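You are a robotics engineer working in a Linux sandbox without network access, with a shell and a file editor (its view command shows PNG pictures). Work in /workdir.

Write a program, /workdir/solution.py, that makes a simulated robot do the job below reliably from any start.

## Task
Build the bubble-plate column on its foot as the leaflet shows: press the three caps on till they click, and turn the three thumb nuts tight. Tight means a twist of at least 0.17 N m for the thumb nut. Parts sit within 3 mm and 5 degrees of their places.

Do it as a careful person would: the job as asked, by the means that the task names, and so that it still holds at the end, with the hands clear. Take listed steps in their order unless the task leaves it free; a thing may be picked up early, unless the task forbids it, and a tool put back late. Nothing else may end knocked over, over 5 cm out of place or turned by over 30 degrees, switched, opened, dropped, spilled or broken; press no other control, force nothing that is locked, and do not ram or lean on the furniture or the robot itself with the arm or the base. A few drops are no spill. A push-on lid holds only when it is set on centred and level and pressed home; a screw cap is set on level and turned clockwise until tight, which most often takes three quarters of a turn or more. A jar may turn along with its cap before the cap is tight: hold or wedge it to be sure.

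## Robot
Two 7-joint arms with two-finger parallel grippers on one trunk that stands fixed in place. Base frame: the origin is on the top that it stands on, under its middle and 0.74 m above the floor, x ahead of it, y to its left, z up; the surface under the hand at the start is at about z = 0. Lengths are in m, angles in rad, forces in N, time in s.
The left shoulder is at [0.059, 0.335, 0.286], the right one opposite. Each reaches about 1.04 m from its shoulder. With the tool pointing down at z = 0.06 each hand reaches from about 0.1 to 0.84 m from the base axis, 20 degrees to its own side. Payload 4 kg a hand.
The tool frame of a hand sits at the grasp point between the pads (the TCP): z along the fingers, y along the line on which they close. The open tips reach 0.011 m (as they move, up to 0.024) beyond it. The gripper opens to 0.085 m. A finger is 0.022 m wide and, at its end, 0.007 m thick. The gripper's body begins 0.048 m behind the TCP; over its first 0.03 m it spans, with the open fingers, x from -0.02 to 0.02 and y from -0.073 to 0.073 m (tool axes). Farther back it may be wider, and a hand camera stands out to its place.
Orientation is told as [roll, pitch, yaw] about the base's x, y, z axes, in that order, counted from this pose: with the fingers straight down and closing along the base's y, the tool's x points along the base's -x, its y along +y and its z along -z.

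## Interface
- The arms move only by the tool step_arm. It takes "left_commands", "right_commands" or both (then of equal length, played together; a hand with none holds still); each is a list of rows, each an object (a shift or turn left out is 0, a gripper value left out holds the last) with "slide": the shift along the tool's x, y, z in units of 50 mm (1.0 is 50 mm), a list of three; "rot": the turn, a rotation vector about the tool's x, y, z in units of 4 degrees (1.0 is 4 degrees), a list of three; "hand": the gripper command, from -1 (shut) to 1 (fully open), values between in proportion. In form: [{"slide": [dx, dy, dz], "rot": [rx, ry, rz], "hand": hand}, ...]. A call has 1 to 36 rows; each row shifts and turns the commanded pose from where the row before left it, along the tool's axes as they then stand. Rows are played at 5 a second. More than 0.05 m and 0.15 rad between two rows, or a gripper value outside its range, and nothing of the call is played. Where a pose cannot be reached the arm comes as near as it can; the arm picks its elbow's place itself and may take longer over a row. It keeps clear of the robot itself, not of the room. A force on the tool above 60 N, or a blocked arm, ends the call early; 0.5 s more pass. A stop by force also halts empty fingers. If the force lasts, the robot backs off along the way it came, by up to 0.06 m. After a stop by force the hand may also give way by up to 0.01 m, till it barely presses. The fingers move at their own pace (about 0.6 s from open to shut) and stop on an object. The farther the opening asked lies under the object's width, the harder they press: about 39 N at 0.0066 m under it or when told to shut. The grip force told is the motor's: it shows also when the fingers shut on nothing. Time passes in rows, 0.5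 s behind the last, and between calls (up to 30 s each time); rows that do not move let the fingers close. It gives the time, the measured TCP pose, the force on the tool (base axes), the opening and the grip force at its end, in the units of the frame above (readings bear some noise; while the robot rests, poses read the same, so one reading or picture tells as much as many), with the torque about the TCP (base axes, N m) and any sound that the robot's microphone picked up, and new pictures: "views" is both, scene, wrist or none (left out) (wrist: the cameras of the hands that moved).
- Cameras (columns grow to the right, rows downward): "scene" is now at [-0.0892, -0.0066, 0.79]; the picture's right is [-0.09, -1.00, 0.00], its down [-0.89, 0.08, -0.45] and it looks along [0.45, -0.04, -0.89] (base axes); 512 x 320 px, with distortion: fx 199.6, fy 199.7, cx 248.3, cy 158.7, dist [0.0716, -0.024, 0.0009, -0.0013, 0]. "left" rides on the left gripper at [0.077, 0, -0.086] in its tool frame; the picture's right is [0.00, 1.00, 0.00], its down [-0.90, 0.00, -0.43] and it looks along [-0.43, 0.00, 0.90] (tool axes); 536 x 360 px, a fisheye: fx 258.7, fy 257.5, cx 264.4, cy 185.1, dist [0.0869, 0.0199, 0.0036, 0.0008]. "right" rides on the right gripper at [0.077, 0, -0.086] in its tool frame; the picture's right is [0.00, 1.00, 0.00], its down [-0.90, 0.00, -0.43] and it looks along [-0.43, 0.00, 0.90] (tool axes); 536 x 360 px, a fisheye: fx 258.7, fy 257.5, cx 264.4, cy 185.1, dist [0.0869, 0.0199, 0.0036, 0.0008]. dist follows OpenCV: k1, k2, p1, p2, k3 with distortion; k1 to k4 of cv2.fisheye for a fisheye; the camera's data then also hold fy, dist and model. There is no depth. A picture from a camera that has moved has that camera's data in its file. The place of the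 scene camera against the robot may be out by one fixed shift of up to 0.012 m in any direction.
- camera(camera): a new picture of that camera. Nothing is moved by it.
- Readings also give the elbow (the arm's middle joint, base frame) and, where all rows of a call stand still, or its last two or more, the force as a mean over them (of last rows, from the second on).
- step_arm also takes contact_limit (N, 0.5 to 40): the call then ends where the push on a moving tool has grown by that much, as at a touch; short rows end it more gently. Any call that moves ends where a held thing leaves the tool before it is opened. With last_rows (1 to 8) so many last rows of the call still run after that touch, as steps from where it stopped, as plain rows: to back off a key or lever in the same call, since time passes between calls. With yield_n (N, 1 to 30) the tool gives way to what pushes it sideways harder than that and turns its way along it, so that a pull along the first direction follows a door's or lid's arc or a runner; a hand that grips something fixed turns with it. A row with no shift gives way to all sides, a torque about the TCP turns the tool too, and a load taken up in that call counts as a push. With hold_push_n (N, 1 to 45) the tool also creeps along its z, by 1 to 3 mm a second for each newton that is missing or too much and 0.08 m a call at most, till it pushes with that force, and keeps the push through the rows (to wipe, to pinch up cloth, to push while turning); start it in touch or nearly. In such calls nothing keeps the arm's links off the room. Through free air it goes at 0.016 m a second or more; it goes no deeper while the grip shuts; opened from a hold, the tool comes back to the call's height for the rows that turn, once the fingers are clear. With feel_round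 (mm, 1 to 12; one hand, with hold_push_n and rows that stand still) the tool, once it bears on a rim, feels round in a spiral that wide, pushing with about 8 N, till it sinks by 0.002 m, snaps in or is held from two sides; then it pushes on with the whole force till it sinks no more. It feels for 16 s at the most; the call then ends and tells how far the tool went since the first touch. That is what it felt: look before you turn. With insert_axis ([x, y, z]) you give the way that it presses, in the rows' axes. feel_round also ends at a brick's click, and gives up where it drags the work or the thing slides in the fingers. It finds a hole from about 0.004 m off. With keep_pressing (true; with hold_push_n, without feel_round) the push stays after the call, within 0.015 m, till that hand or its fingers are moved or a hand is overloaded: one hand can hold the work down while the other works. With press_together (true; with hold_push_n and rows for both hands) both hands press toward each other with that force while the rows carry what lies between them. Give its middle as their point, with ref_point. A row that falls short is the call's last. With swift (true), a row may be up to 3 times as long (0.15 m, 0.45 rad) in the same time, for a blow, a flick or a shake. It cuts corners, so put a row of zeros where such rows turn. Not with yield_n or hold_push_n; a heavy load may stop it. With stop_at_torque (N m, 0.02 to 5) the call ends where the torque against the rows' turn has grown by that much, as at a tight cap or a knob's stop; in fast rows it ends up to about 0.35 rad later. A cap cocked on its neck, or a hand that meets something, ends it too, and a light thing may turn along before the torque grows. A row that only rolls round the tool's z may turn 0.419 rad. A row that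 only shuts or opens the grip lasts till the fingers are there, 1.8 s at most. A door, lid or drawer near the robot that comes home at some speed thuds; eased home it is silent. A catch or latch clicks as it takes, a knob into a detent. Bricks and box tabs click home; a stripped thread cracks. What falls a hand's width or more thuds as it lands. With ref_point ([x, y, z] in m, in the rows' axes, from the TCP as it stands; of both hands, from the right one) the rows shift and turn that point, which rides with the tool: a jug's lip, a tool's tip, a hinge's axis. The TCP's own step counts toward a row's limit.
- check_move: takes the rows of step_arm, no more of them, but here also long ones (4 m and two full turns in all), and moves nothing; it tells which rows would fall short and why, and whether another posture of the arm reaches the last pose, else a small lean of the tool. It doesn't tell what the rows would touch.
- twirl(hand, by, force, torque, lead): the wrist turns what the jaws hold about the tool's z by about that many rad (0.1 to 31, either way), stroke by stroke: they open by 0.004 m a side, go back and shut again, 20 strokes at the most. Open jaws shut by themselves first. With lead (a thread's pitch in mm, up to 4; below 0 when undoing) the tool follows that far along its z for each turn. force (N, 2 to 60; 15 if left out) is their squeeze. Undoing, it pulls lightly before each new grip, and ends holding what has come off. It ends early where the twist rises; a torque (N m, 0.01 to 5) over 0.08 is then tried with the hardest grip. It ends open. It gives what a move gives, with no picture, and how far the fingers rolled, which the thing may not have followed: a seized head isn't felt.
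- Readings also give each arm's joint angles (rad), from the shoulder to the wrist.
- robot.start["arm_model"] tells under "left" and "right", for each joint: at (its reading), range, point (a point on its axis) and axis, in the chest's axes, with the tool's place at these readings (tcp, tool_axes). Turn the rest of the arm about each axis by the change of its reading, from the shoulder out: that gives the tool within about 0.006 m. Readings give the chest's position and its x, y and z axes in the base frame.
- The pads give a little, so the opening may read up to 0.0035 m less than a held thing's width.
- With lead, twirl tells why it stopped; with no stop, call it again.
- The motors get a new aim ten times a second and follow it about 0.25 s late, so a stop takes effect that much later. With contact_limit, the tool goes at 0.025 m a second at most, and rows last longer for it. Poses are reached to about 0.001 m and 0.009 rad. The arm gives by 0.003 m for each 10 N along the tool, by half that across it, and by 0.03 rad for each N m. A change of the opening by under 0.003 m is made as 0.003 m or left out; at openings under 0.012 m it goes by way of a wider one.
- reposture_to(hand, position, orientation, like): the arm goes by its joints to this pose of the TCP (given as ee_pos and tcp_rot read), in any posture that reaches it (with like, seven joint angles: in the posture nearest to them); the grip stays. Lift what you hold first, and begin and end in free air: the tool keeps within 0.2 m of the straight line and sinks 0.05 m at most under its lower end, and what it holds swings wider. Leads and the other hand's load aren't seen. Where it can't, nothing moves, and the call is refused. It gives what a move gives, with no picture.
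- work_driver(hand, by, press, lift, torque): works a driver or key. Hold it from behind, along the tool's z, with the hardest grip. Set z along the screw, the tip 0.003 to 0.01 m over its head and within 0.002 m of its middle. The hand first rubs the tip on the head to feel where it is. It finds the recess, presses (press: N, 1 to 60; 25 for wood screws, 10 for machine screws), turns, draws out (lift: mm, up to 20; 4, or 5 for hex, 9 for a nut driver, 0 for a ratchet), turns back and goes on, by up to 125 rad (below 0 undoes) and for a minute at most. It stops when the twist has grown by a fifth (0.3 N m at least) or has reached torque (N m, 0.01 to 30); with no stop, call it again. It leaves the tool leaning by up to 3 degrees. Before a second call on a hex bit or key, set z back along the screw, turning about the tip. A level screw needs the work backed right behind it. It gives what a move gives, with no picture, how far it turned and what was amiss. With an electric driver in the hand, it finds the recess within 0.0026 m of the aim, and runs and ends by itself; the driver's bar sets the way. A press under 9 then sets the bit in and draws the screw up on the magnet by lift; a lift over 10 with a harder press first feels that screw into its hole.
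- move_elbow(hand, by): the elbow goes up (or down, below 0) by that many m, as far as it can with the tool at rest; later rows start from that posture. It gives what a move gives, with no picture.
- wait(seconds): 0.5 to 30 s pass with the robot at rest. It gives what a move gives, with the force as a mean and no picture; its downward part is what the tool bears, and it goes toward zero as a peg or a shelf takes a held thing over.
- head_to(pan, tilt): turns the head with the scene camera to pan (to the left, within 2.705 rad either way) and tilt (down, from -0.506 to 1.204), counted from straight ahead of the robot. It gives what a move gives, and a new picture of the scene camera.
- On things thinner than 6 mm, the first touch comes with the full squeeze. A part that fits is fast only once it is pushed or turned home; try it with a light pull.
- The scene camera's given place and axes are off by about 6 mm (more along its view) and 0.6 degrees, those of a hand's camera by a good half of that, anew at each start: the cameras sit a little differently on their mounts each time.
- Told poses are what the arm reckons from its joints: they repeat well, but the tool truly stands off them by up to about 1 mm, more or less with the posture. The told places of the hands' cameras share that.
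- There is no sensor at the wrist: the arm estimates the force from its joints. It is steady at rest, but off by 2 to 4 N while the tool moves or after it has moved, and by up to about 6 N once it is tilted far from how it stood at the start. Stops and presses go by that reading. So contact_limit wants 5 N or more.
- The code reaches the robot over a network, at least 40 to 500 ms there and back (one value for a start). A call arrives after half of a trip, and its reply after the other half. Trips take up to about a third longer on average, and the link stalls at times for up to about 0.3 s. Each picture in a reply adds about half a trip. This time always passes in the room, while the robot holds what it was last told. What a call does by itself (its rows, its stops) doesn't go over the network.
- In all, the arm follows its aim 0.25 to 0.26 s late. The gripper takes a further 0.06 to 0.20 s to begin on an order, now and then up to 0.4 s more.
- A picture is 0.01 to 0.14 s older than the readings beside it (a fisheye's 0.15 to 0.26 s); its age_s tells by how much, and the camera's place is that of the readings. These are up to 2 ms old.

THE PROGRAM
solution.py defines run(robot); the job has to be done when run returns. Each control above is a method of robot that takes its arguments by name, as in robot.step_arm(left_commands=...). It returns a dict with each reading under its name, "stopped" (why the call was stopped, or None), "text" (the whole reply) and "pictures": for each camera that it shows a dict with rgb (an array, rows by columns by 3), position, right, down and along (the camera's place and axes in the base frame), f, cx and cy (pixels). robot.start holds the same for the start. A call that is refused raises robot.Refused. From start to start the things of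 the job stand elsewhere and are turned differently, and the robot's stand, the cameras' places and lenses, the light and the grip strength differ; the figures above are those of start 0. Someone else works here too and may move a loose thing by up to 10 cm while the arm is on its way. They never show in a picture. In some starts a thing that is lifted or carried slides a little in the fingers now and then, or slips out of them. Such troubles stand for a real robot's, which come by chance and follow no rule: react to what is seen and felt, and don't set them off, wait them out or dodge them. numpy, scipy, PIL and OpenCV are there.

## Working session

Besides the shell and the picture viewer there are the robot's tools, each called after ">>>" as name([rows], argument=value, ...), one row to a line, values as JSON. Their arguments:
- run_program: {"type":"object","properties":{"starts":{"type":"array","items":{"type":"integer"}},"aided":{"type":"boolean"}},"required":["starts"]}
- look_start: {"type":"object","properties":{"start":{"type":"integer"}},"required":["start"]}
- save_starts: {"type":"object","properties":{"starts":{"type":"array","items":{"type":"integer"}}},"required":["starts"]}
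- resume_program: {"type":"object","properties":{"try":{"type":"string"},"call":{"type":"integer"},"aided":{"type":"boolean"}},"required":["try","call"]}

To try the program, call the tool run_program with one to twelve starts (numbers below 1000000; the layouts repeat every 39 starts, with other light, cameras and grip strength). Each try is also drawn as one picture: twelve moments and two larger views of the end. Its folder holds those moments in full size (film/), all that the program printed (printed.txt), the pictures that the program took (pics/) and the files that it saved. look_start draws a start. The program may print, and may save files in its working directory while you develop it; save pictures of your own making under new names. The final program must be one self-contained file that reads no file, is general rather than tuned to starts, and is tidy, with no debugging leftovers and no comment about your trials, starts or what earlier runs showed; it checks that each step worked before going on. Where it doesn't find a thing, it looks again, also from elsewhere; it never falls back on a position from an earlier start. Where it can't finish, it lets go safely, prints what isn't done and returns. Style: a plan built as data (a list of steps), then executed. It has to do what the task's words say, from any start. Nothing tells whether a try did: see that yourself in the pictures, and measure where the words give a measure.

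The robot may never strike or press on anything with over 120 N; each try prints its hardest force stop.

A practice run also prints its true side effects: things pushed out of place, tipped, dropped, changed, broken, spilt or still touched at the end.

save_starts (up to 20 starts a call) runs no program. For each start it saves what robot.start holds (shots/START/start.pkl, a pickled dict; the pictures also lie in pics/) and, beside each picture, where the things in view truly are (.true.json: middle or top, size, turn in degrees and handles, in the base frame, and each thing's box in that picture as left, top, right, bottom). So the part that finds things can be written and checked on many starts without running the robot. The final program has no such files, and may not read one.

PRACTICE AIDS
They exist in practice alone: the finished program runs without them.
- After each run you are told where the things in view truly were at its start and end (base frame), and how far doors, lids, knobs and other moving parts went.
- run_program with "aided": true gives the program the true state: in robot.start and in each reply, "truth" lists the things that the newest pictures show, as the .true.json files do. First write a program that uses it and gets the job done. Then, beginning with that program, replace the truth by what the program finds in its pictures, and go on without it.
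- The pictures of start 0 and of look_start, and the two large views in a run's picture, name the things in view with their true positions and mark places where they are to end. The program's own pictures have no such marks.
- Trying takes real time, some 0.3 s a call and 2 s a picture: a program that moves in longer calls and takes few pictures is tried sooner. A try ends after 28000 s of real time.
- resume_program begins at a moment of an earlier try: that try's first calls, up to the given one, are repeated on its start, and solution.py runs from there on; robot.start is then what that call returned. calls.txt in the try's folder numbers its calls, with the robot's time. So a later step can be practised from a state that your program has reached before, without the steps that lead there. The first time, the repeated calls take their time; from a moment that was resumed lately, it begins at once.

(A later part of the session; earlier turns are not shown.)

```bash
cd /workdir; grep -n "STEP\|RESULT\|TROUBLE\|grasp \|held\|blob\|  again pipe\|lower\|load" runs/037_start2/log.txt | sed -n '/STEP pipe/,/STEP nut/p' | sed 's/  */ /g' | cut -c1-200 | head -90
```

```text
108:STEP pipe 20
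117: again pipe [434.9 371.8 0.1] yaw -0.0 tilt 0.2 0.58
118: blob [435. 372.] 49 pipe/0/0 0.58 pipe/180/48 0.47 pipe/93/8 0.10
119: grasp pipe ('left', 0.11, 0.0284, '[ 0. 0. 58.5] yaw 92.0 tilt 0.0', 'tool', '[435.1 371.9 58.6] yaw 92.0 tilt 0.2')
138: held [ 0.3 -0.4 -58.3] yaw 0.4 tilt 0.2 0.65 planned [ 0. 0. -58.5] yaw 0.0 tilt 0.0 free [ 0.5 -0.5 -58.9] yaw 0.4 tilt 0.4
160: blob [113. -39.] 166 pipe/0/-0 0.23
161: blob [113. -39.] 166 pipe/0/-0 0.23 pipe/180/48 0.25 pipe/94/8 0.58
162: blob [340. -0.] 613 pipe/0/8 0.24
171: again pipe [134.4 -44.7 5.9] yaw 169.0 tilt 91.9 0.54
172: blob [111. -40.] 49 pipe/0/0 0.26 pipe/180/48 0.26 pipe/91/9 0.53
173:RESULT pipe [134.4 -44.7 5.9] yaw 169.0 tilt 91.9 0.5401203742950491 TRUE-EST [1.2 1.1 3. ] yaw -12.0 tilt 94
194: again pipe [134.1 -47.8 8.1] yaw 168.2 tilt 92.9 0.52
195: blob [111. -43.] 49 pipe/0/-0 0.16 pipe/180/48 0.25 pipe/93/9 0.52
196: grasp pipe None
197: grasp pipe ('right', 2.8, 0.0284, '[-21.4 -1.5 43.8] yaw -176.0 tilt 60.0', 'tool', '[321.2 178.5 28.3] yaw -179.1 tilt 34.2')
198: grasp pipe ('left', 3.79, 0.0284, '[-23.3 -3.3 46.3] yaw 8.0 tilt 60.0', 'tool', '[319.2 194.6 29.9] yaw 46.9 tilt 34.9')
199: grasp pipe None
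200: grasp pipe ('right', 5.52, 0.0284, '[-23.4 -1.6 40.3] yaw -176.0 tilt 60.0', 'tool', '[288.5 193.8 30.5] yaw -44.1 tilt 34.2')
201: grasp pipe ('right', 3.31, 0.0284, '[-20.9 0. 38.8] yaw 180.0 tilt 60.0', 'tool', '[283.8 180. 28.1] yaw -0.0 tilt 34.0')
202: grasp pipe ('left', 3.88, 0.0284, '[-23.3 3.3 46.3] yaw -8.0 tilt 60.0', 'tool', '[285.4 160.8 29.9] yaw -136.9 tilt 34.9')
203: grasp pipe None
204: grasp pipe ('right', 2.35, 0.0284, '[-21.5 0. 49.8] yaw 180.0 tilt 60.0', 'tool', '[319.2 160.8 27.9] yaw 135.0 tilt 34.0')
205: grasp pipe ('right', 1.13, 0.0284, '[-21.5 -3. -1.8] yaw 8.0 tilt 105.0', 'tool', '[135.4 -45. 29.7] yaw 167.0 tilt 14.4')
206: grasp pipe ('right', 1.15, 0.0284, '[-21.5 -3. -1.8] yaw 8.0 tilt 105.0', 'tool', '[135.4 -45. 29.7] yaw 167.0 tilt 14.4')
207: grasp pipe ('left', 1.08, 0.0284, '[-21.7 -0. -1.8] yaw 0.0 tilt 105.0', 'tool', '[134.8 -48. 29.9] yaw 168.3 tilt 12.1')
208: grasp pipe ('left', 1.13, 0.0284, '[-21.7 -0. -1.8] yaw 0.0 tilt 105.0', 'tool', '[134.8 -48. 29.9] yaw 168.3 tilt 12.1')
226: held [ -2.9 -1.5 -21. ] yaw -0.5 tilt 104.9 0.35 planned [ -3.9 0. -21.5] yaw 0.0 tilt 105.0 free [ -1.4 -1.5 -22.9] yaw -0.9 tilt 104.0
234: load [-1.1 0.6 0.7] [-0.3 -1.8 0. ] 0.34 0.46 TRUE-EST [-0.7 -1.6 1.4] yaw 107.0 tilt 88
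240: load [ 0.7 0.5 -1. ] [-0.1 0.4 -0. ] 0.46 0.49 TRUE-EST [ 0.2 -1.6 1.3] yaw 91.0 tilt 90
247: lower [ 1.1 -0.4 -0.5]
262: again pipe [324.8 180.8 9.3] yaw 172.5 tilt 94.5 0.56
263: blob [301. 180.] 49 pipe/0/0 0.30 pipe/180/48 0.28 pipe/95/9 0.56
264:RESULT pipe [324.8 180.8 9.3] yaw 172.5 tilt 94.5 0.5573752485361607 TRUE-EST [-1.9 -0.4 0.6] yaw 1.0 tilt 94
290: again pipe [324.7 181. 9.4] yaw 172.7 tilt 93.5 0.55
291: blob [301. 181.] 49 pipe/0/-0 0.28 pipe/180/48 0.28 pipe/94/9 0.55
292: grasp pipe None
293: grasp pipe ('left', 3.48, 0.0284, '[-21.5 0. 49.8] yaw 0.0 tilt 60.0', 'tool', '[187.2 -20. 27.9] yaw 0.0 tilt 34.0')
294: grasp pipe ('left', 3.87, 0.0284, '[-18.7 0. 49.1] yaw 180.0 tilt 45.0', 'tool', '[178.6 -1.4 25.2] yaw -135.0 tilt 49.0')
295: grasp pipe None
296: grasp pipe None
297: grasp pipe None
298: grasp pipe None
299: grasp pipe ('left', 4.58, 0.0284, '[-19.4 1.4 44.1] yaw 176.0 tilt 45.0', 'tool', '[161.4 -41.4 26.2] yaw 88.5 tilt 49.1')
300: grasp pipe None
301: grasp pipe ('right', 0.94, 0.0284, '[-19.3 -2.7 42. ] yaw 8.0 tilt 90.0', 'tool', '[281.6 180. 26.3] yaw -178.9 tilt 3.6')
302: grasp pipe ('right', 0.91, 0.0284, '[-19.3 -2.7 42. ] yaw -172.0 tilt 90.0', 'tool', '[281.6 180. 26.3] yaw 1.1 tilt 3.6')
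303: grasp pipe ('right', 0.79, 0.0284, '[-18.8 -1.3 -1. ] yaw 4.0 tilt 105.0', 'tool', '[324.6 179.5 28.2] yaw -178.2 tilt 12.3')
304: grasp pipe ('left', 0.79, 0.0284, '[-18.8 -1.3 -1. ] yaw 4.0 tilt 105.0', 'tool', '[324.6 179.5 28.2] yaw -178.2 tilt 12.3')
321: held [ -3.8 -0. -18.5] yaw -0.3 tilt 105.0 0.5 planned [ -3.9 0. -18.5] yaw 0.0 tilt 105.0 free [ -3.3 -0.3 -19.3] yaw -0.9 tilt 104.2
329: load [-1. -0.1 1. ] [ 0.8 -0.4 -0. ] 0.56 0.64 TRUE-EST [-1.4 -0.7 0.2] yaw 108.0 tilt 93
334: load [-0.8 -0.1 0.9] [ 0.6 -0.3 0. ] 0.56 0.5 TRUE-EST [-0.7 -0.5 -0.3] yaw 100.0 tilt 94
340: lower [ 1. 0.1 -0.3]
361: again pipe [159.4 2.7 8.5] yaw -95.7 tilt 92.5 0.54
362: blob [159. -21.] 49 pipe/0/0 0.30 pipe/180/48 0.31 pipe/92/8 0.54
363:RESULT pipe [159.4 2.7 8.5] yaw -95.7 tilt 92.5 0.5441633172904561 TRUE-EST [1.2 0.3 0.6] yaw 90.0 tilt 94
393: again pipe [160.1 2.7 9.1] yaw -96.7 tilt 92.8 0.54
394: blob [159. -21.] 49 pipe/0/0 0.12 pipe/180/49 0.13 pipe/93/9 0.54
395: grasp pipe None
396: grasp pipe ('right', 2.8, 0.0284, '[-21.4 -1.5 43.8] yaw -176.0 tilt 60.0', 'tool', '[321.2 178.5 28.3] yaw -179.1 tilt 34.2')
397: grasp pipe ('left', 3.79, 0.0284, '[-23.3 -3.3 46.3] yaw 8.0 tilt 60.0', 'tool', '[319.2 194.6 29.9] yaw 46.9 tilt 34.9')
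398: grasp pipe None
399: grasp pipe ('right', 5.52, 0.0284, '[-23.4 -1.6 40.3] yaw -176.0 tilt 60.0', 'tool', '[288.5 193.8 30.5] yaw -44.1 tilt 34.2')
400: grasp pipe ('right', 3.31, 0.0284, '[-20.9 0. 38.8] yaw 180.0 tilt 60.0', 'tool', '[283.8 180. 28.1] yaw -0.0 tilt 34.0')
401: grasp pipe ('left', 3.88, 0.0284, '[-23.3 3.3 46.3] yaw -8.0 tilt 60.0', 'tool', '[285.4 160.8 29.9] yaw -136.9 tilt 34.9')
402: grasp pipe None
403: grasp pipe ('right', 2.35, 0.0284, '[-21.5 0. 49.8] yaw 180.0 tilt 60.0', 'tool', '[319.2 160.8 27.9] yaw 135.0 tilt 34.0')
404: grasp pipe ('right', 0.8, 0.0284, '[-18.8 -1.3 -1. ] yaw 4.0 tilt 105.0', 'tool', '[160.2 2.8 28. ] yaw -92.3 tilt 12.2')
405: grasp pipe ('right', 0.83, 0.0284, '[-18.8 -1.3 -1. ] yaw 4.0 tilt 105.0', 'tool', '[160.2 2.8 28. ] yaw -92.3 tilt 12.2')
406: grasp pipe ('right', 0.79, 0.0284, '[-18.8 -1.3 -1. ] yaw 4.0 tilt 105.0', 'tool', '[160.2 2.8 28. ] yaw -92.3 tilt 12.2')
407: grasp pipe ('left', 1.1, 0.0284, '[-19.5 1.4 4. ] yaw 176.0 tilt 90.0', 'tool', '[162.7 -2.3 28.2] yaw 87.8 tilt 8.8')
430: held [ -3.9 -0.2 -19. ] yaw 0.6 tilt 104.6 0.57 planned [ -3.9 0. -18.5] yaw 0.0 tilt 105.0 free [ -3.6 -0.1 -19.4] yaw -0.2 tilt 104.2
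437: load [-1.2 -0.2 1.2] [ 0.6 -0.4 0. ] 0.6 0.7 TRUE-EST [-1.4 0.3 -0.7] yaw 60.0 tilt 94
442: load [-1.3 -0.2 1.3] [ 0.3 -0.3 -0. ] 0.6 0.65 TRUE-EST [-1.3 0.1 -0.7] yaw 63.0 tilt 94
448: lower [ 0.2 -0.3 -0.6]
460: again pipe [323.6 180.4 9.3] yaw 172.8 tilt 94.3 0.55
461: blob [300. 180.] 49 pipe/0/0 0.32 pipe/180/48 0.33 pipe/94/9 0.54
462:RESULT pipe [323.6 180.4 9.3] yaw 172.8 tilt 94.3 0.5488593681798778 TRUE-EST [-1.7 -0.2 0.5] yaw 1.0 tilt 94
487: again pipe [323.6 180.6 9.3] yaw 173.2 tilt 94.2 0.54
488: blob [300. 180.] 49 pipe/0/-0 0.31 pipe/180/48 0.30 pipe/94/9 0.55
489: grasp pipe None
490: grasp pipe ('left', 3.48, 0.0284, '[-21.5 0. 49.8] yaw 0.0 tilt 60.0', 'tool', '[187.2 -20. 27.9] yaw 0.0 tilt 34.0')
491: grasp pipe ('left', 3.87, 0.0284, '[-18.7 0. 49.1] yaw 180.0 tilt 45.0', 'tool', '[178.6 -1.4 25.2] yaw -135.0 tilt 49.0')
492: grasp pipe None
493: grasp pipe None
494: grasp pipe None
495: grasp pipe None
496: grasp pipe ('left', 4.58, 0.0284, '[-19.4 1.4 44.1] yaw 176.0 tilt 45.0', 'tool', '[161.4 -41.4 26.2] yaw 88.5 tilt 49.1')
497: grasp pipe None
498: grasp pipe ('right', 1.12, 0.0284, '[-19.1 -4.1 4. ] yaw -168.0 tilt 90.0', 'tool', '[318.1 182. 28.4] yaw 0.7 tilt 6.0')
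499: grasp pipe ('right', 1.15, 0.0284, '[-22. -4.7 36. ] yaw -168.0 tilt 90.0', 'tool', '[286. 181.8 29. ] yaw 0.7 tilt 6.0')
```

```bash
cd /workdir; sed -n 1660,1700p runs/037_start2/log.txt | sed 's/  */ /g' | cut -c1-260; sed -n 1,8p runs/037_start2/printed.txt; grep -n "calibrated\|leaflet" runs/037_start2/log.txt | head
```

```text
 held [ 15.8 -0.1 -28.7] yaw -0.3 tilt 60.3 0.69 planned [ 16.3 0. -29.5] yaw 0.0 tilt 60.0 free [ 16.5 -0.1 -29.5] yaw -0.3 tilt 60.8
 [2976] step_arm l=1 p [336.8 220.2 30.8] yaw -179.4 tilt 28.5 F [0.0, -1.0, -0.7] w 0.0196 q [ 0.3 0.8 0.2 1.9 -0.3 1. -0. ] 
 [2978] step_arm l=1 p [336.9 220.2 30.6] yaw -179.4 tilt 28.5 F [0.1, -1.1, -0.6] w 0.0196 q [ 0.3 0.8 0.2 1.9 -0.3 1. -0. ] 
 [2980] step_arm l=3 p [336.8 220. 39.2] yaw -179.4 tilt 28.5 F [-0.3, 1.0, -0.8] w 0.0196 q [ 0.4 0.8 0.2 1.9 -0.3 1. -0. ] 
 [2983] step_arm l=8 p [337.5 220.1 114.4] yaw -179.4 tilt 28.5 F [-0.9, 0.0, 0.0] w 0.0196 q [ 0.4 0.6 0.2 1.9 -0.2 1.2 -0.1] 
 [2986] step_arm l=3 p [336.5 220.9 180. ] yaw -179.4 tilt 28.5 F [0.2, 1.2, -2.4] w 0.0196 q [ 0.4 0.5 0.2 1.8 -0.2 1.4 -0.1] 
 [2993] step_arm l=31 p [ 118.2 -101. 180. ] yaw 0.2 tilt 60.6 F [0.3, 1.2, 0.2] w 0.0196 q [ 0.5 1.1 -0.9 1.5 -0.2 1.3 2.1] 
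 [2995] move_elbow hand=left by=0.25 p [ 118.1 -101. 180.4] yaw 0.3 tilt 60.5 F [-0.5, 0.4, -0.4] w 0.0196 q [ 0.9 0.9 -0.1 1.5 -0.7 1.5 2.5] 
 [2996] step_arm l=3 p [ 118.5 -101.4 116.7] yaw 0.4 tilt 60.6 F [-0.6, 1.4, 0.0] w 0.0196 q [ 0.9 1. -0.1 1.5 -0.7 1.5 2.6] 
 [2998] step_arm l=1 p [116.9 -99.6 116.5] yaw 0.7 tilt 60.0 F [-0.1, -0.2, 0.3] w 0.0196 q [ 0.9 1. -0.1 1.5 -0.7 1.4 2.6] 
 picture v305 left
 load [ 0.1 0. -0.1] [-0. 0.7 -0. ] 0.72 0.89 TRUE-EST [ 0. 0.5 -0.2] yaw -180.0 tilt 0
 [3000] step_arm l=1 p [116.9 -99.6 116.7] yaw 0.7 tilt 60.0 F [-0.1, -0.2, 0.3] w 0.0196 q [ 0.9 1. -0.1 1.5 -0.7 1.5 2.6] 
 [3005] step_arm l=20 contact_limit=8 p [ 116.2 -101.1 42.2] yaw -0.1 tilt 60.6 F [-0.6, 0.5, 0.3] w 0.0196 q [ 0.9 1.1 -0.1 1.5 -0.7 1.4 2.7] 
 crept [ 1. 1. -0.1] [ 0.19 -0.18 -0.33]
 picture v306 left
 load [ 0.4 0. -0.5] [ 0. 0.7 -0. ] 0.72 0.89 TRUE-EST [-0.9 -0. 0.3] yaw 180.0 tilt 0
 [3007] step_arm l=1 p [ 116.1 -101.1 42. ] yaw -0.2 tilt 60.5 F [-0.6, 0.6, 0.4] w 0.0196 q [ 0.9 1.1 -0.1 1.5 -0.7 1.4 2.7] 
 [3009] step_arm l=2 contact_limit=8 p [ 116.8 -100. 36.1] yaw 0.6 tilt 60.5 F [-0.4, 0.5, 0.3] w 0.0196 q [ 0.9 1.1 -0.1 1.5 -0.7 1.4 2.7] 
 crept [ 0.2 0. -0.4] [-0.03 -0.19 0.34]
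 [3013] step_arm l=10 contact_limit=6 p [ 116.9 -100.4 28.4] yaw 0.1 tilt 60.3 F [-0.5, 0.8, 1.4] w 0.0196 q [ 0.9 1.2 -0.1 1.5 -0.7 1.4 2.7] 
 [3016] step_arm l=10 contact_limit=6 p [ 117. -100.2 28.5] yaw 0.1 tilt 60.2 F [-0.8, 1.1, 1.2] w 0.0196 q [ 0.9 1.2 -0.1 1.5 -0.7 1.4 2.7] stopped in row 5 (left hand): the force on the tool changed by as much as was asked; the commanded pose now li 
 lower [-0.1 -0.2 0.6]
 [3018] step_arm l=1 p [ 117. -100.4 28.5] yaw 0.1 tilt 60.2 F [-0.7, 0.8, 0.8] w 0.0196 q [ 0.9 1.2 -0.1 1.5 -0.7 1.4 2.7] 
 [3020] step_arm l=1 p [ 117. -100.4 28.4] yaw 0.1 tilt 60.2 F [-0.7, 0.8, 0.5] w 0.0351 q [ 0.9 1.2 -0.1 1.5 -0.7 1.4 2.7] 
 [3022] step_arm l=5 p [ 127.3 -100.5 34.7] yaw 0.1 tilt 60.2 F [0.1, 0.3, -0.4] w 0.0351 q [ 0.9 1.2 -0.1 1.4 -0.7 1.4 2.7] 
 [3029] step_arm l=36 p [ 246.9 -100.2 110.2] yaw 4.1 tilt 61.2 F [0.4, -0.2, 0.9] w 0.0351 q [ 0.7 1.1 -0. 1.2 -0.7 1.7 2.5] stopped in row 33 (left hand): the force on the tool passed its limit at 60 N (the readings are from after the {'stops so far': '1, th
 [3033] step_arm l=10 p [ 110.4 -103.4 110.1] yaw -15.1 tilt 0.3 F [-1.3, -1.1, -0.3] w 0.0853 q [ 1.6 0.5 0.2 1.8 -0.1 0.8 2.1] {'stops so far': '1, the hardest at 60 N'}
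 picture v307 left
 [3035] step_arm l=1 p [ 110.8 -103.3 139.8] yaw -15.0 tilt 0.3 F [-0.5, 0.9, -1.1] w 0.0853 q [ 1.6 0.5 0.2 1.8 -0.1 0.8 2.1] {'stops so far': '1, the hardest at 60 N'}
 [3041] step_arm l=24 p [105.8 -87.5 139.4] yaw 89.9 tilt 0.2 F [0.8, -0.6, 0.6] w 0.0853 q [ 1.9 0.5 0.7 1.9 -0.4 0.9 0.5] {'stops so far': '1, the hardest at 60 N'}
 [3043] move_elbow hand=left by=0.25 p [106.2 -87.8 139.9] yaw 89.8 tilt 0.2 F [-0.7, 0.1, -1.4] w 0.0853 q [ 1.5 0.5 0.1 1.9 -0.1 0.8 0.2] {'stops so far': '1, the hardest at 60 N'}
 [3043] step_arm l=1 p [105.9 -87.7 110.1] yaw 89.8 tilt 0.3 F [-0.2, 0.3, 0.5] w 0.0853 q [ 1.5 0.5 0.1 1.9 -0.1 0.7 0.2] {'stops so far': '1, the hardest at 60 N'}
 picture v308 left
 [3051] step_arm l=30 p [ 104.4 -126.4 110.3] yaw -135.4 tilt 0.4 F [-0.8, 0.3, -0.4] w 0.0853 q [ 1.9 0.7 0.7 1.8 -0.5 0.9 -1.8] {'stops so far': '1, the hardest at 60 N'}
 [3053] move_elbow hand=left by=0.25 p [ 104. -126.4 110.3] yaw -135.0 tilt 0.3 F [0.3, 0.2, 0.5] w 0.0853 q [ 1.8 0.6 0.5 1.8 -0.4 0.8 -1.9] {'stops so far': '1, the hardest at 60 N'}
 picture v309 left
 again pipe [158.2 3.4 9.5] yaw -93.5 tilt 94.6 0.68
 again cap [ 99.2 -100.2 -0.1] yaw -0.2 tilt 0.2 0.81
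 blob [ 99. -100.] 49 cap/0/-0 0.81 cap/180/20 0.37 cap/91/10 0.37
RESULT cap [ 99.2 -100.2 -0.1] yaw -0.2 tilt 0.2 0.8051039243152005 TRUE-EST [-0.2 0.2 0.6] yaw 180.0 tilt 0
pipe 20 92(94) s0.54 > 95(94) s0.56 > 93(94) s0.54 > 94(94) s0.55
nut 60 46(45) s0.77 > 0(0) s0.73
cap 60 89(90) s0.64 > 0(0) s0.74
nut 60 47(45) s0.72 > 1(0) s0.77
cap 30 90(90) s0.62 > 90(90) s0.61 > 0(0) s0.81
nut 55 180(180) s0.73 > 90(90) s0.63 > 0(0) s0.76
cap 50 180(180) s0.67 > 88(89) s0.63 > 0(0) s0.81
nut 60 46(45) s0.75 > 0(0) s0.75
50:leaflet [639.    3.4   0. ] yaw 1.5 tilt 0.0
66:calibrated right 6 2 [341.4   0.    0. ] yaw 0.1 tilt 0.0 0.71 [ -0.8   2.3  -0.3  -7.2 -10.3   7.9   5.   -2.9  -0.3]
83:calibrated left 6 4 [340.   -0.1   0. ] yaw 0.0 tilt 0.0 0.74 [-1.2  4.7 -7.5  4.8 -4.7  3.6  1.3 -1.8 -1.3]
```

```bash
cd /workdir; cat > /tmp/st1.py <<'E'
import re,glob,collections
D=collections.defaultdict(list)
for d in sorted(glob.glob('/workdir/runs/0[23][0-9]*')):
    if int(d.split('/')[-1][:3])<29: continue
    try: L=open(d+'/log.txt').read().split('\n')
    except: continue
    last={}
    for i,l in enumerate(L):
        m=re.match(r'  again (\w+) \[(.*?)\].*tilt ([\d.]+) ([\d.]+)$',l)
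        if m: last.setdefault(m.group(1),[]).append((float(m.group(4)),m.group(2),m.group(3),i))
        m=re.match(r"  grasp (\w+) \('.*'tool', '\[(.*?)\]",l)
        if m and m.group(1) in last:
            xy=[float(x) for x in m.group(2).split()]
            c=[a for a in last[m.group(1)] if i-a[3]<25]
            if c:
                a=min(c,key=lambda a:sum((float(x)-y)**2 for x,y in zip(a[1].split()[:2],xy)))
                D[m.group(1)].append((a[0],d.split('/')[-1],a[3]+1,a[1].split()[2],a[2]))
            last.pop(m.group(1))
for k,v in D.items():
    v.sort(); print(k,len(v),'median',v[len(v)//2][0]); print('   ',*v[:7])
E
python3 /tmp/st1.py; grep -h "  found" runs/029*/log.txt runs/034*/log.txt | awk '{print $2, $NF}' | sort | awk '{a[$1]=a[$1]" "$2} END{for(k in a) print k, substr(a[k],1,120)}'
```

```text
nut 24 median 0.72
    (0.34, '037_start25', 337, '11.2', '88.4') (0.45, '036_start25', 317, '0.1', '0.1') (0.46, '037_start2', 1274, '4.8', '0.0') (0.46, '037_start2', 1770, '-0.1', '0.1') (0.47, '037_start2', 908, '0.2', '0.1') (0.6, '037_start2', 1388, '11.7', '89.5') (0.63, '036_start1', 332, '12.6', '88.2')
cap 23 median 0.74
    (0.39, '037_start25', 654, '6.7', '0.1') (0.49, '036_start25', 539, '4.9', '0.4') (0.51, '036_start1', 469, '19.2', '90.9') (0.61, '037_start2', 1069, '10.3', '90.8') (0.63, '037_start2', 1156, '9.4', '88.3') (0.64, '037_start2', 1640, '9.3', '87.9') (0.66, '036_start25', 707, '9.1', '89.3')
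glass 4 median 0.57
    (0.47, '036_start1', 663, '-0.2', '0.1') (0.55, '036_start25', 857, '-0.2', '0.2') (0.57, '037_start25', 1379, '-0.5', '0.1') (0.6, '037_start2', 1861, '0.1', '0.1')
gasket 4 median 0.86
    (0.79, '036_start25', 978, '0.', '0.3') (0.84, '036_start1', 782, '0.4', '0.1') (0.86, '037_start25', 1447, '0.4', '0.2') (0.88, '037_start2', 1917, '0.4', '0.3')
pipe 9 median 0.55
    (0.47, '036_start25', 196, '7.2', '89.3') (0.52, '037_start2', 194, '8.1', '92.9') (0.54, '037_start2', 393, '9.1', '92.8') (0.54, '037_start2', 487, '9.3', '94.2') (0.55, '037_start2', 290, '9.4', '93.5') (0.58, '037_start2', 117, '0.1', '0.2') (0.59, '036_start25', 117, '-0.3', '0.2')
plate 1 median 0.75
    (0.75, '037_start25', 377, '17.8', '0.1')
flange  0.63 0.64 0.66 0.68 0.69 0.69 0.72 0.73 0.74 0.75
pipe  0.39 0.4 0.48 0.5 0.5 0.52 0.53 0.54 0.56 0.69
cap  0.6 0.6 0.61 0.64 0.64 0.64 0.67 0.68 0.68 0.68 0.69 0.7 0.7 0.71 0.72 0.72 0.72 0.72 0.72 0.72 0.73 0.73 0.73 0.73 0.7
nut  0.46 0.66 0.67 0.71 0.71 0.72 0.72 0.73 0.74 0.75 0.75 0.76 0.76 0.76 0.76 0.76 0.76 0.77 0.77 0.77 0.77 0.77 0.77 0.78
plate  0.66 0.71 0.72 0.73 0.76 0.77 0.78 0.78 0.8 0.8 0.8
gasket  0.81 0.81 0.82 0.82 0.84 0.87 0.87 0.88 0.9 0.9 0.91 0.91 0.92
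glass  0.5 0.55 0.56 0.58 0.58 0.58 0.59 0.6 0.6 0.63
```

View /workdir/start0/pics/000_scene.png

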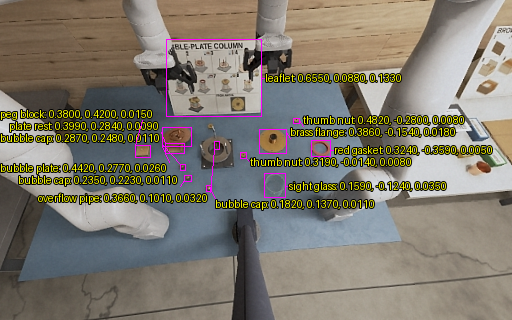

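```bash
cd /workdir; for d in runs/029* runs/034*; do echo $d $(grep -h "  found pipe" $d/log.txt | head -1 | sed 's/  */ /g') "|" $(sed -n '/STEP \(put the pipe\|clear\)/,/grasp pipe/p' $d/log.txt | grep "again pipe" | tail -1 | sed 's/  */ /g'); done; grep -n "found" runs/037*/log.txt | grep -v "0\.[6-9]" | sed 's/  */ /g' | cut -c1-150; sed -n '325,340p' runs/037_start25/log.txt | grep -v "^      " | cut -c1-170
```

```text
runs/029_start0 found pipe [365.4 100.9 8.2] yaw -0.0 tilt 0.5 0.54 | again pipe [180. 0.7 0.4] yaw 159.9 tilt 0.3 0.58
runs/029_start1 found pipe [834. -96. -0.] yaw -0.0 tilt 0.2 0.52 | again pipe [835.1 -96. -0.2] yaw -0.0 tilt 0.3 0.55
runs/029_start25 found pipe [244.2 278.4 -0. ] yaw 0.0 tilt 0.1 0.56 | again pipe [244.4 279.1 -0.2] yaw -0.0 tilt 0.1 0.57
runs/029_start9 found pipe [395.7 327.8 17.8] yaw 0.0 tilt 0.1 0.4 | again pipe [392.6 328.1 14.1] yaw 124.0 tilt 2.3 0.33
runs/034_start11 found pipe [278.9 200.1 8.6] yaw 92.9 tilt 92.0 0.69 | again pipe [279.1 200.5 9.4] yaw 92.8 tilt 93.9 0.67
runs/034_start16 found pipe [239.7 167.4 0.1] yaw -0.0 tilt 0.3 0.5 | again pipe [238.8 166.6 0.5] yaw 0.0 tilt 0.2 0.62
runs/034_start22 found pipe [387.2 402.2 -0.1] yaw -0.0 tilt 0.2 0.5 | again pipe [386.9 402.3 -0.3] yaw -0.0 tilt 0.4 0.62
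runs/034_start4 found pipe [279.1 525.1 -0.4] yaw 0.0 tilt 0.3 0.48 | again pipe [278.9 525.4 -0.1] yaw 0.0 tilt 0.6 0.52
runs/034_start5 found pipe [298.4 86. 7.9] yaw -0.0 tilt 0.2 0.53 | again pipe [279.8 -99.6 0.2] yaw -140.0 tilt 0.4 0.68
runs/034_start9 found pipe [393.1 326.7 5.9] yaw -0.0 tilt 0.3 0.39 | again pipe [392.6 325.9 6.4] yaw 0.0 tilt 0.3 0.47
runs/037_start2/log.txt:105: found nut [ 101. -120.5 -0.1] yaw -0.0 tilt 0.0 0.58
runs/037_start2/log.txt:106: found pipe [435.4 371.8 -0.1] yaw -0.0 tilt 0.1 0.56
runs/037_start2/log.txt:163: found pipe [134.2 -44.6 7.9] yaw 167.8 tilt 93.9 0.58
runs/037_start2/log.txt:594: found nut [390.1 238.5 0.3] yaw -0.0 tilt 0.0 0.47
runs/037_start2/log.txt:895: found nut [449.7 -12.6 0.1] yaw 0.0 tilt 0.0 0.43
runs/037_start2/log.txt:1265: found nut [159.6 128.4 -0.1] yaw -0.0 tilt 0.0 0.51
runs/037_start2/log.txt:1512: found cap [260.2 157.4 0.4] yaw -0.0 tilt 0.0 0.52
runs/037_start2/log.txt:1906: found glass [ 328.8 -287.2 0.1] yaw 0.0 tilt 0.3 0.35
runs/037_start25/log.txt:104: found pipe [244.2 278.3 -0.1] yaw 0.0 tilt 0.1 0.56
runs/037_start25/log.txt:307: found nut [369. 285.9 10.2] yaw 73.2 tilt 86.2 0.38
runs/037_start25/log.txt:318: found nut [366.8 299.8 0.1] yaw 0.0 tilt 0.1 0.33
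runs/037_start25/log.txt:490: found cap [384.6 116.2 6. ] yaw -0.0 tilt 0.0 0.42
runs/037_start25/log.txt:607: found cap [387.3 123. 0. ] yaw -0.0 tilt 0.1 0.26
runs/037_start25/log.txt:645: found cap [464.1 178.2 0.2] yaw 0.0 tilt 0.1 0.44
runs/037_start25/log.txt:786: found nut [438.9 253.4 0.1] yaw 0.0 tilt 0.0 0.49
runs/037_start25/log.txt:1167: found nut [428.9 158. 0.1] yaw -0.0 tilt 0.0 0.5
runs/037_start25/log.txt:1421: found glass [175.9 199.3 0.1] yaw -0.0 tilt 0.4 0.31
  again cap [490.5  -0.1  -0.4] yaw -0.0 tilt 0.3 0.79
  again cap [269.6 333.3  -0.1] yaw -0.0 tilt 0.2 0.88
  again nut [366.6 288.7  11.2] yaw 89.1 tilt 88.4 0.34
    blob [367. 297.] 49 nut/0/-0 0.28 nut/180/16 0.27 nut/89/11 0.35 nut/47/4 0.30
  grasp nut None
  grasp nut None
```

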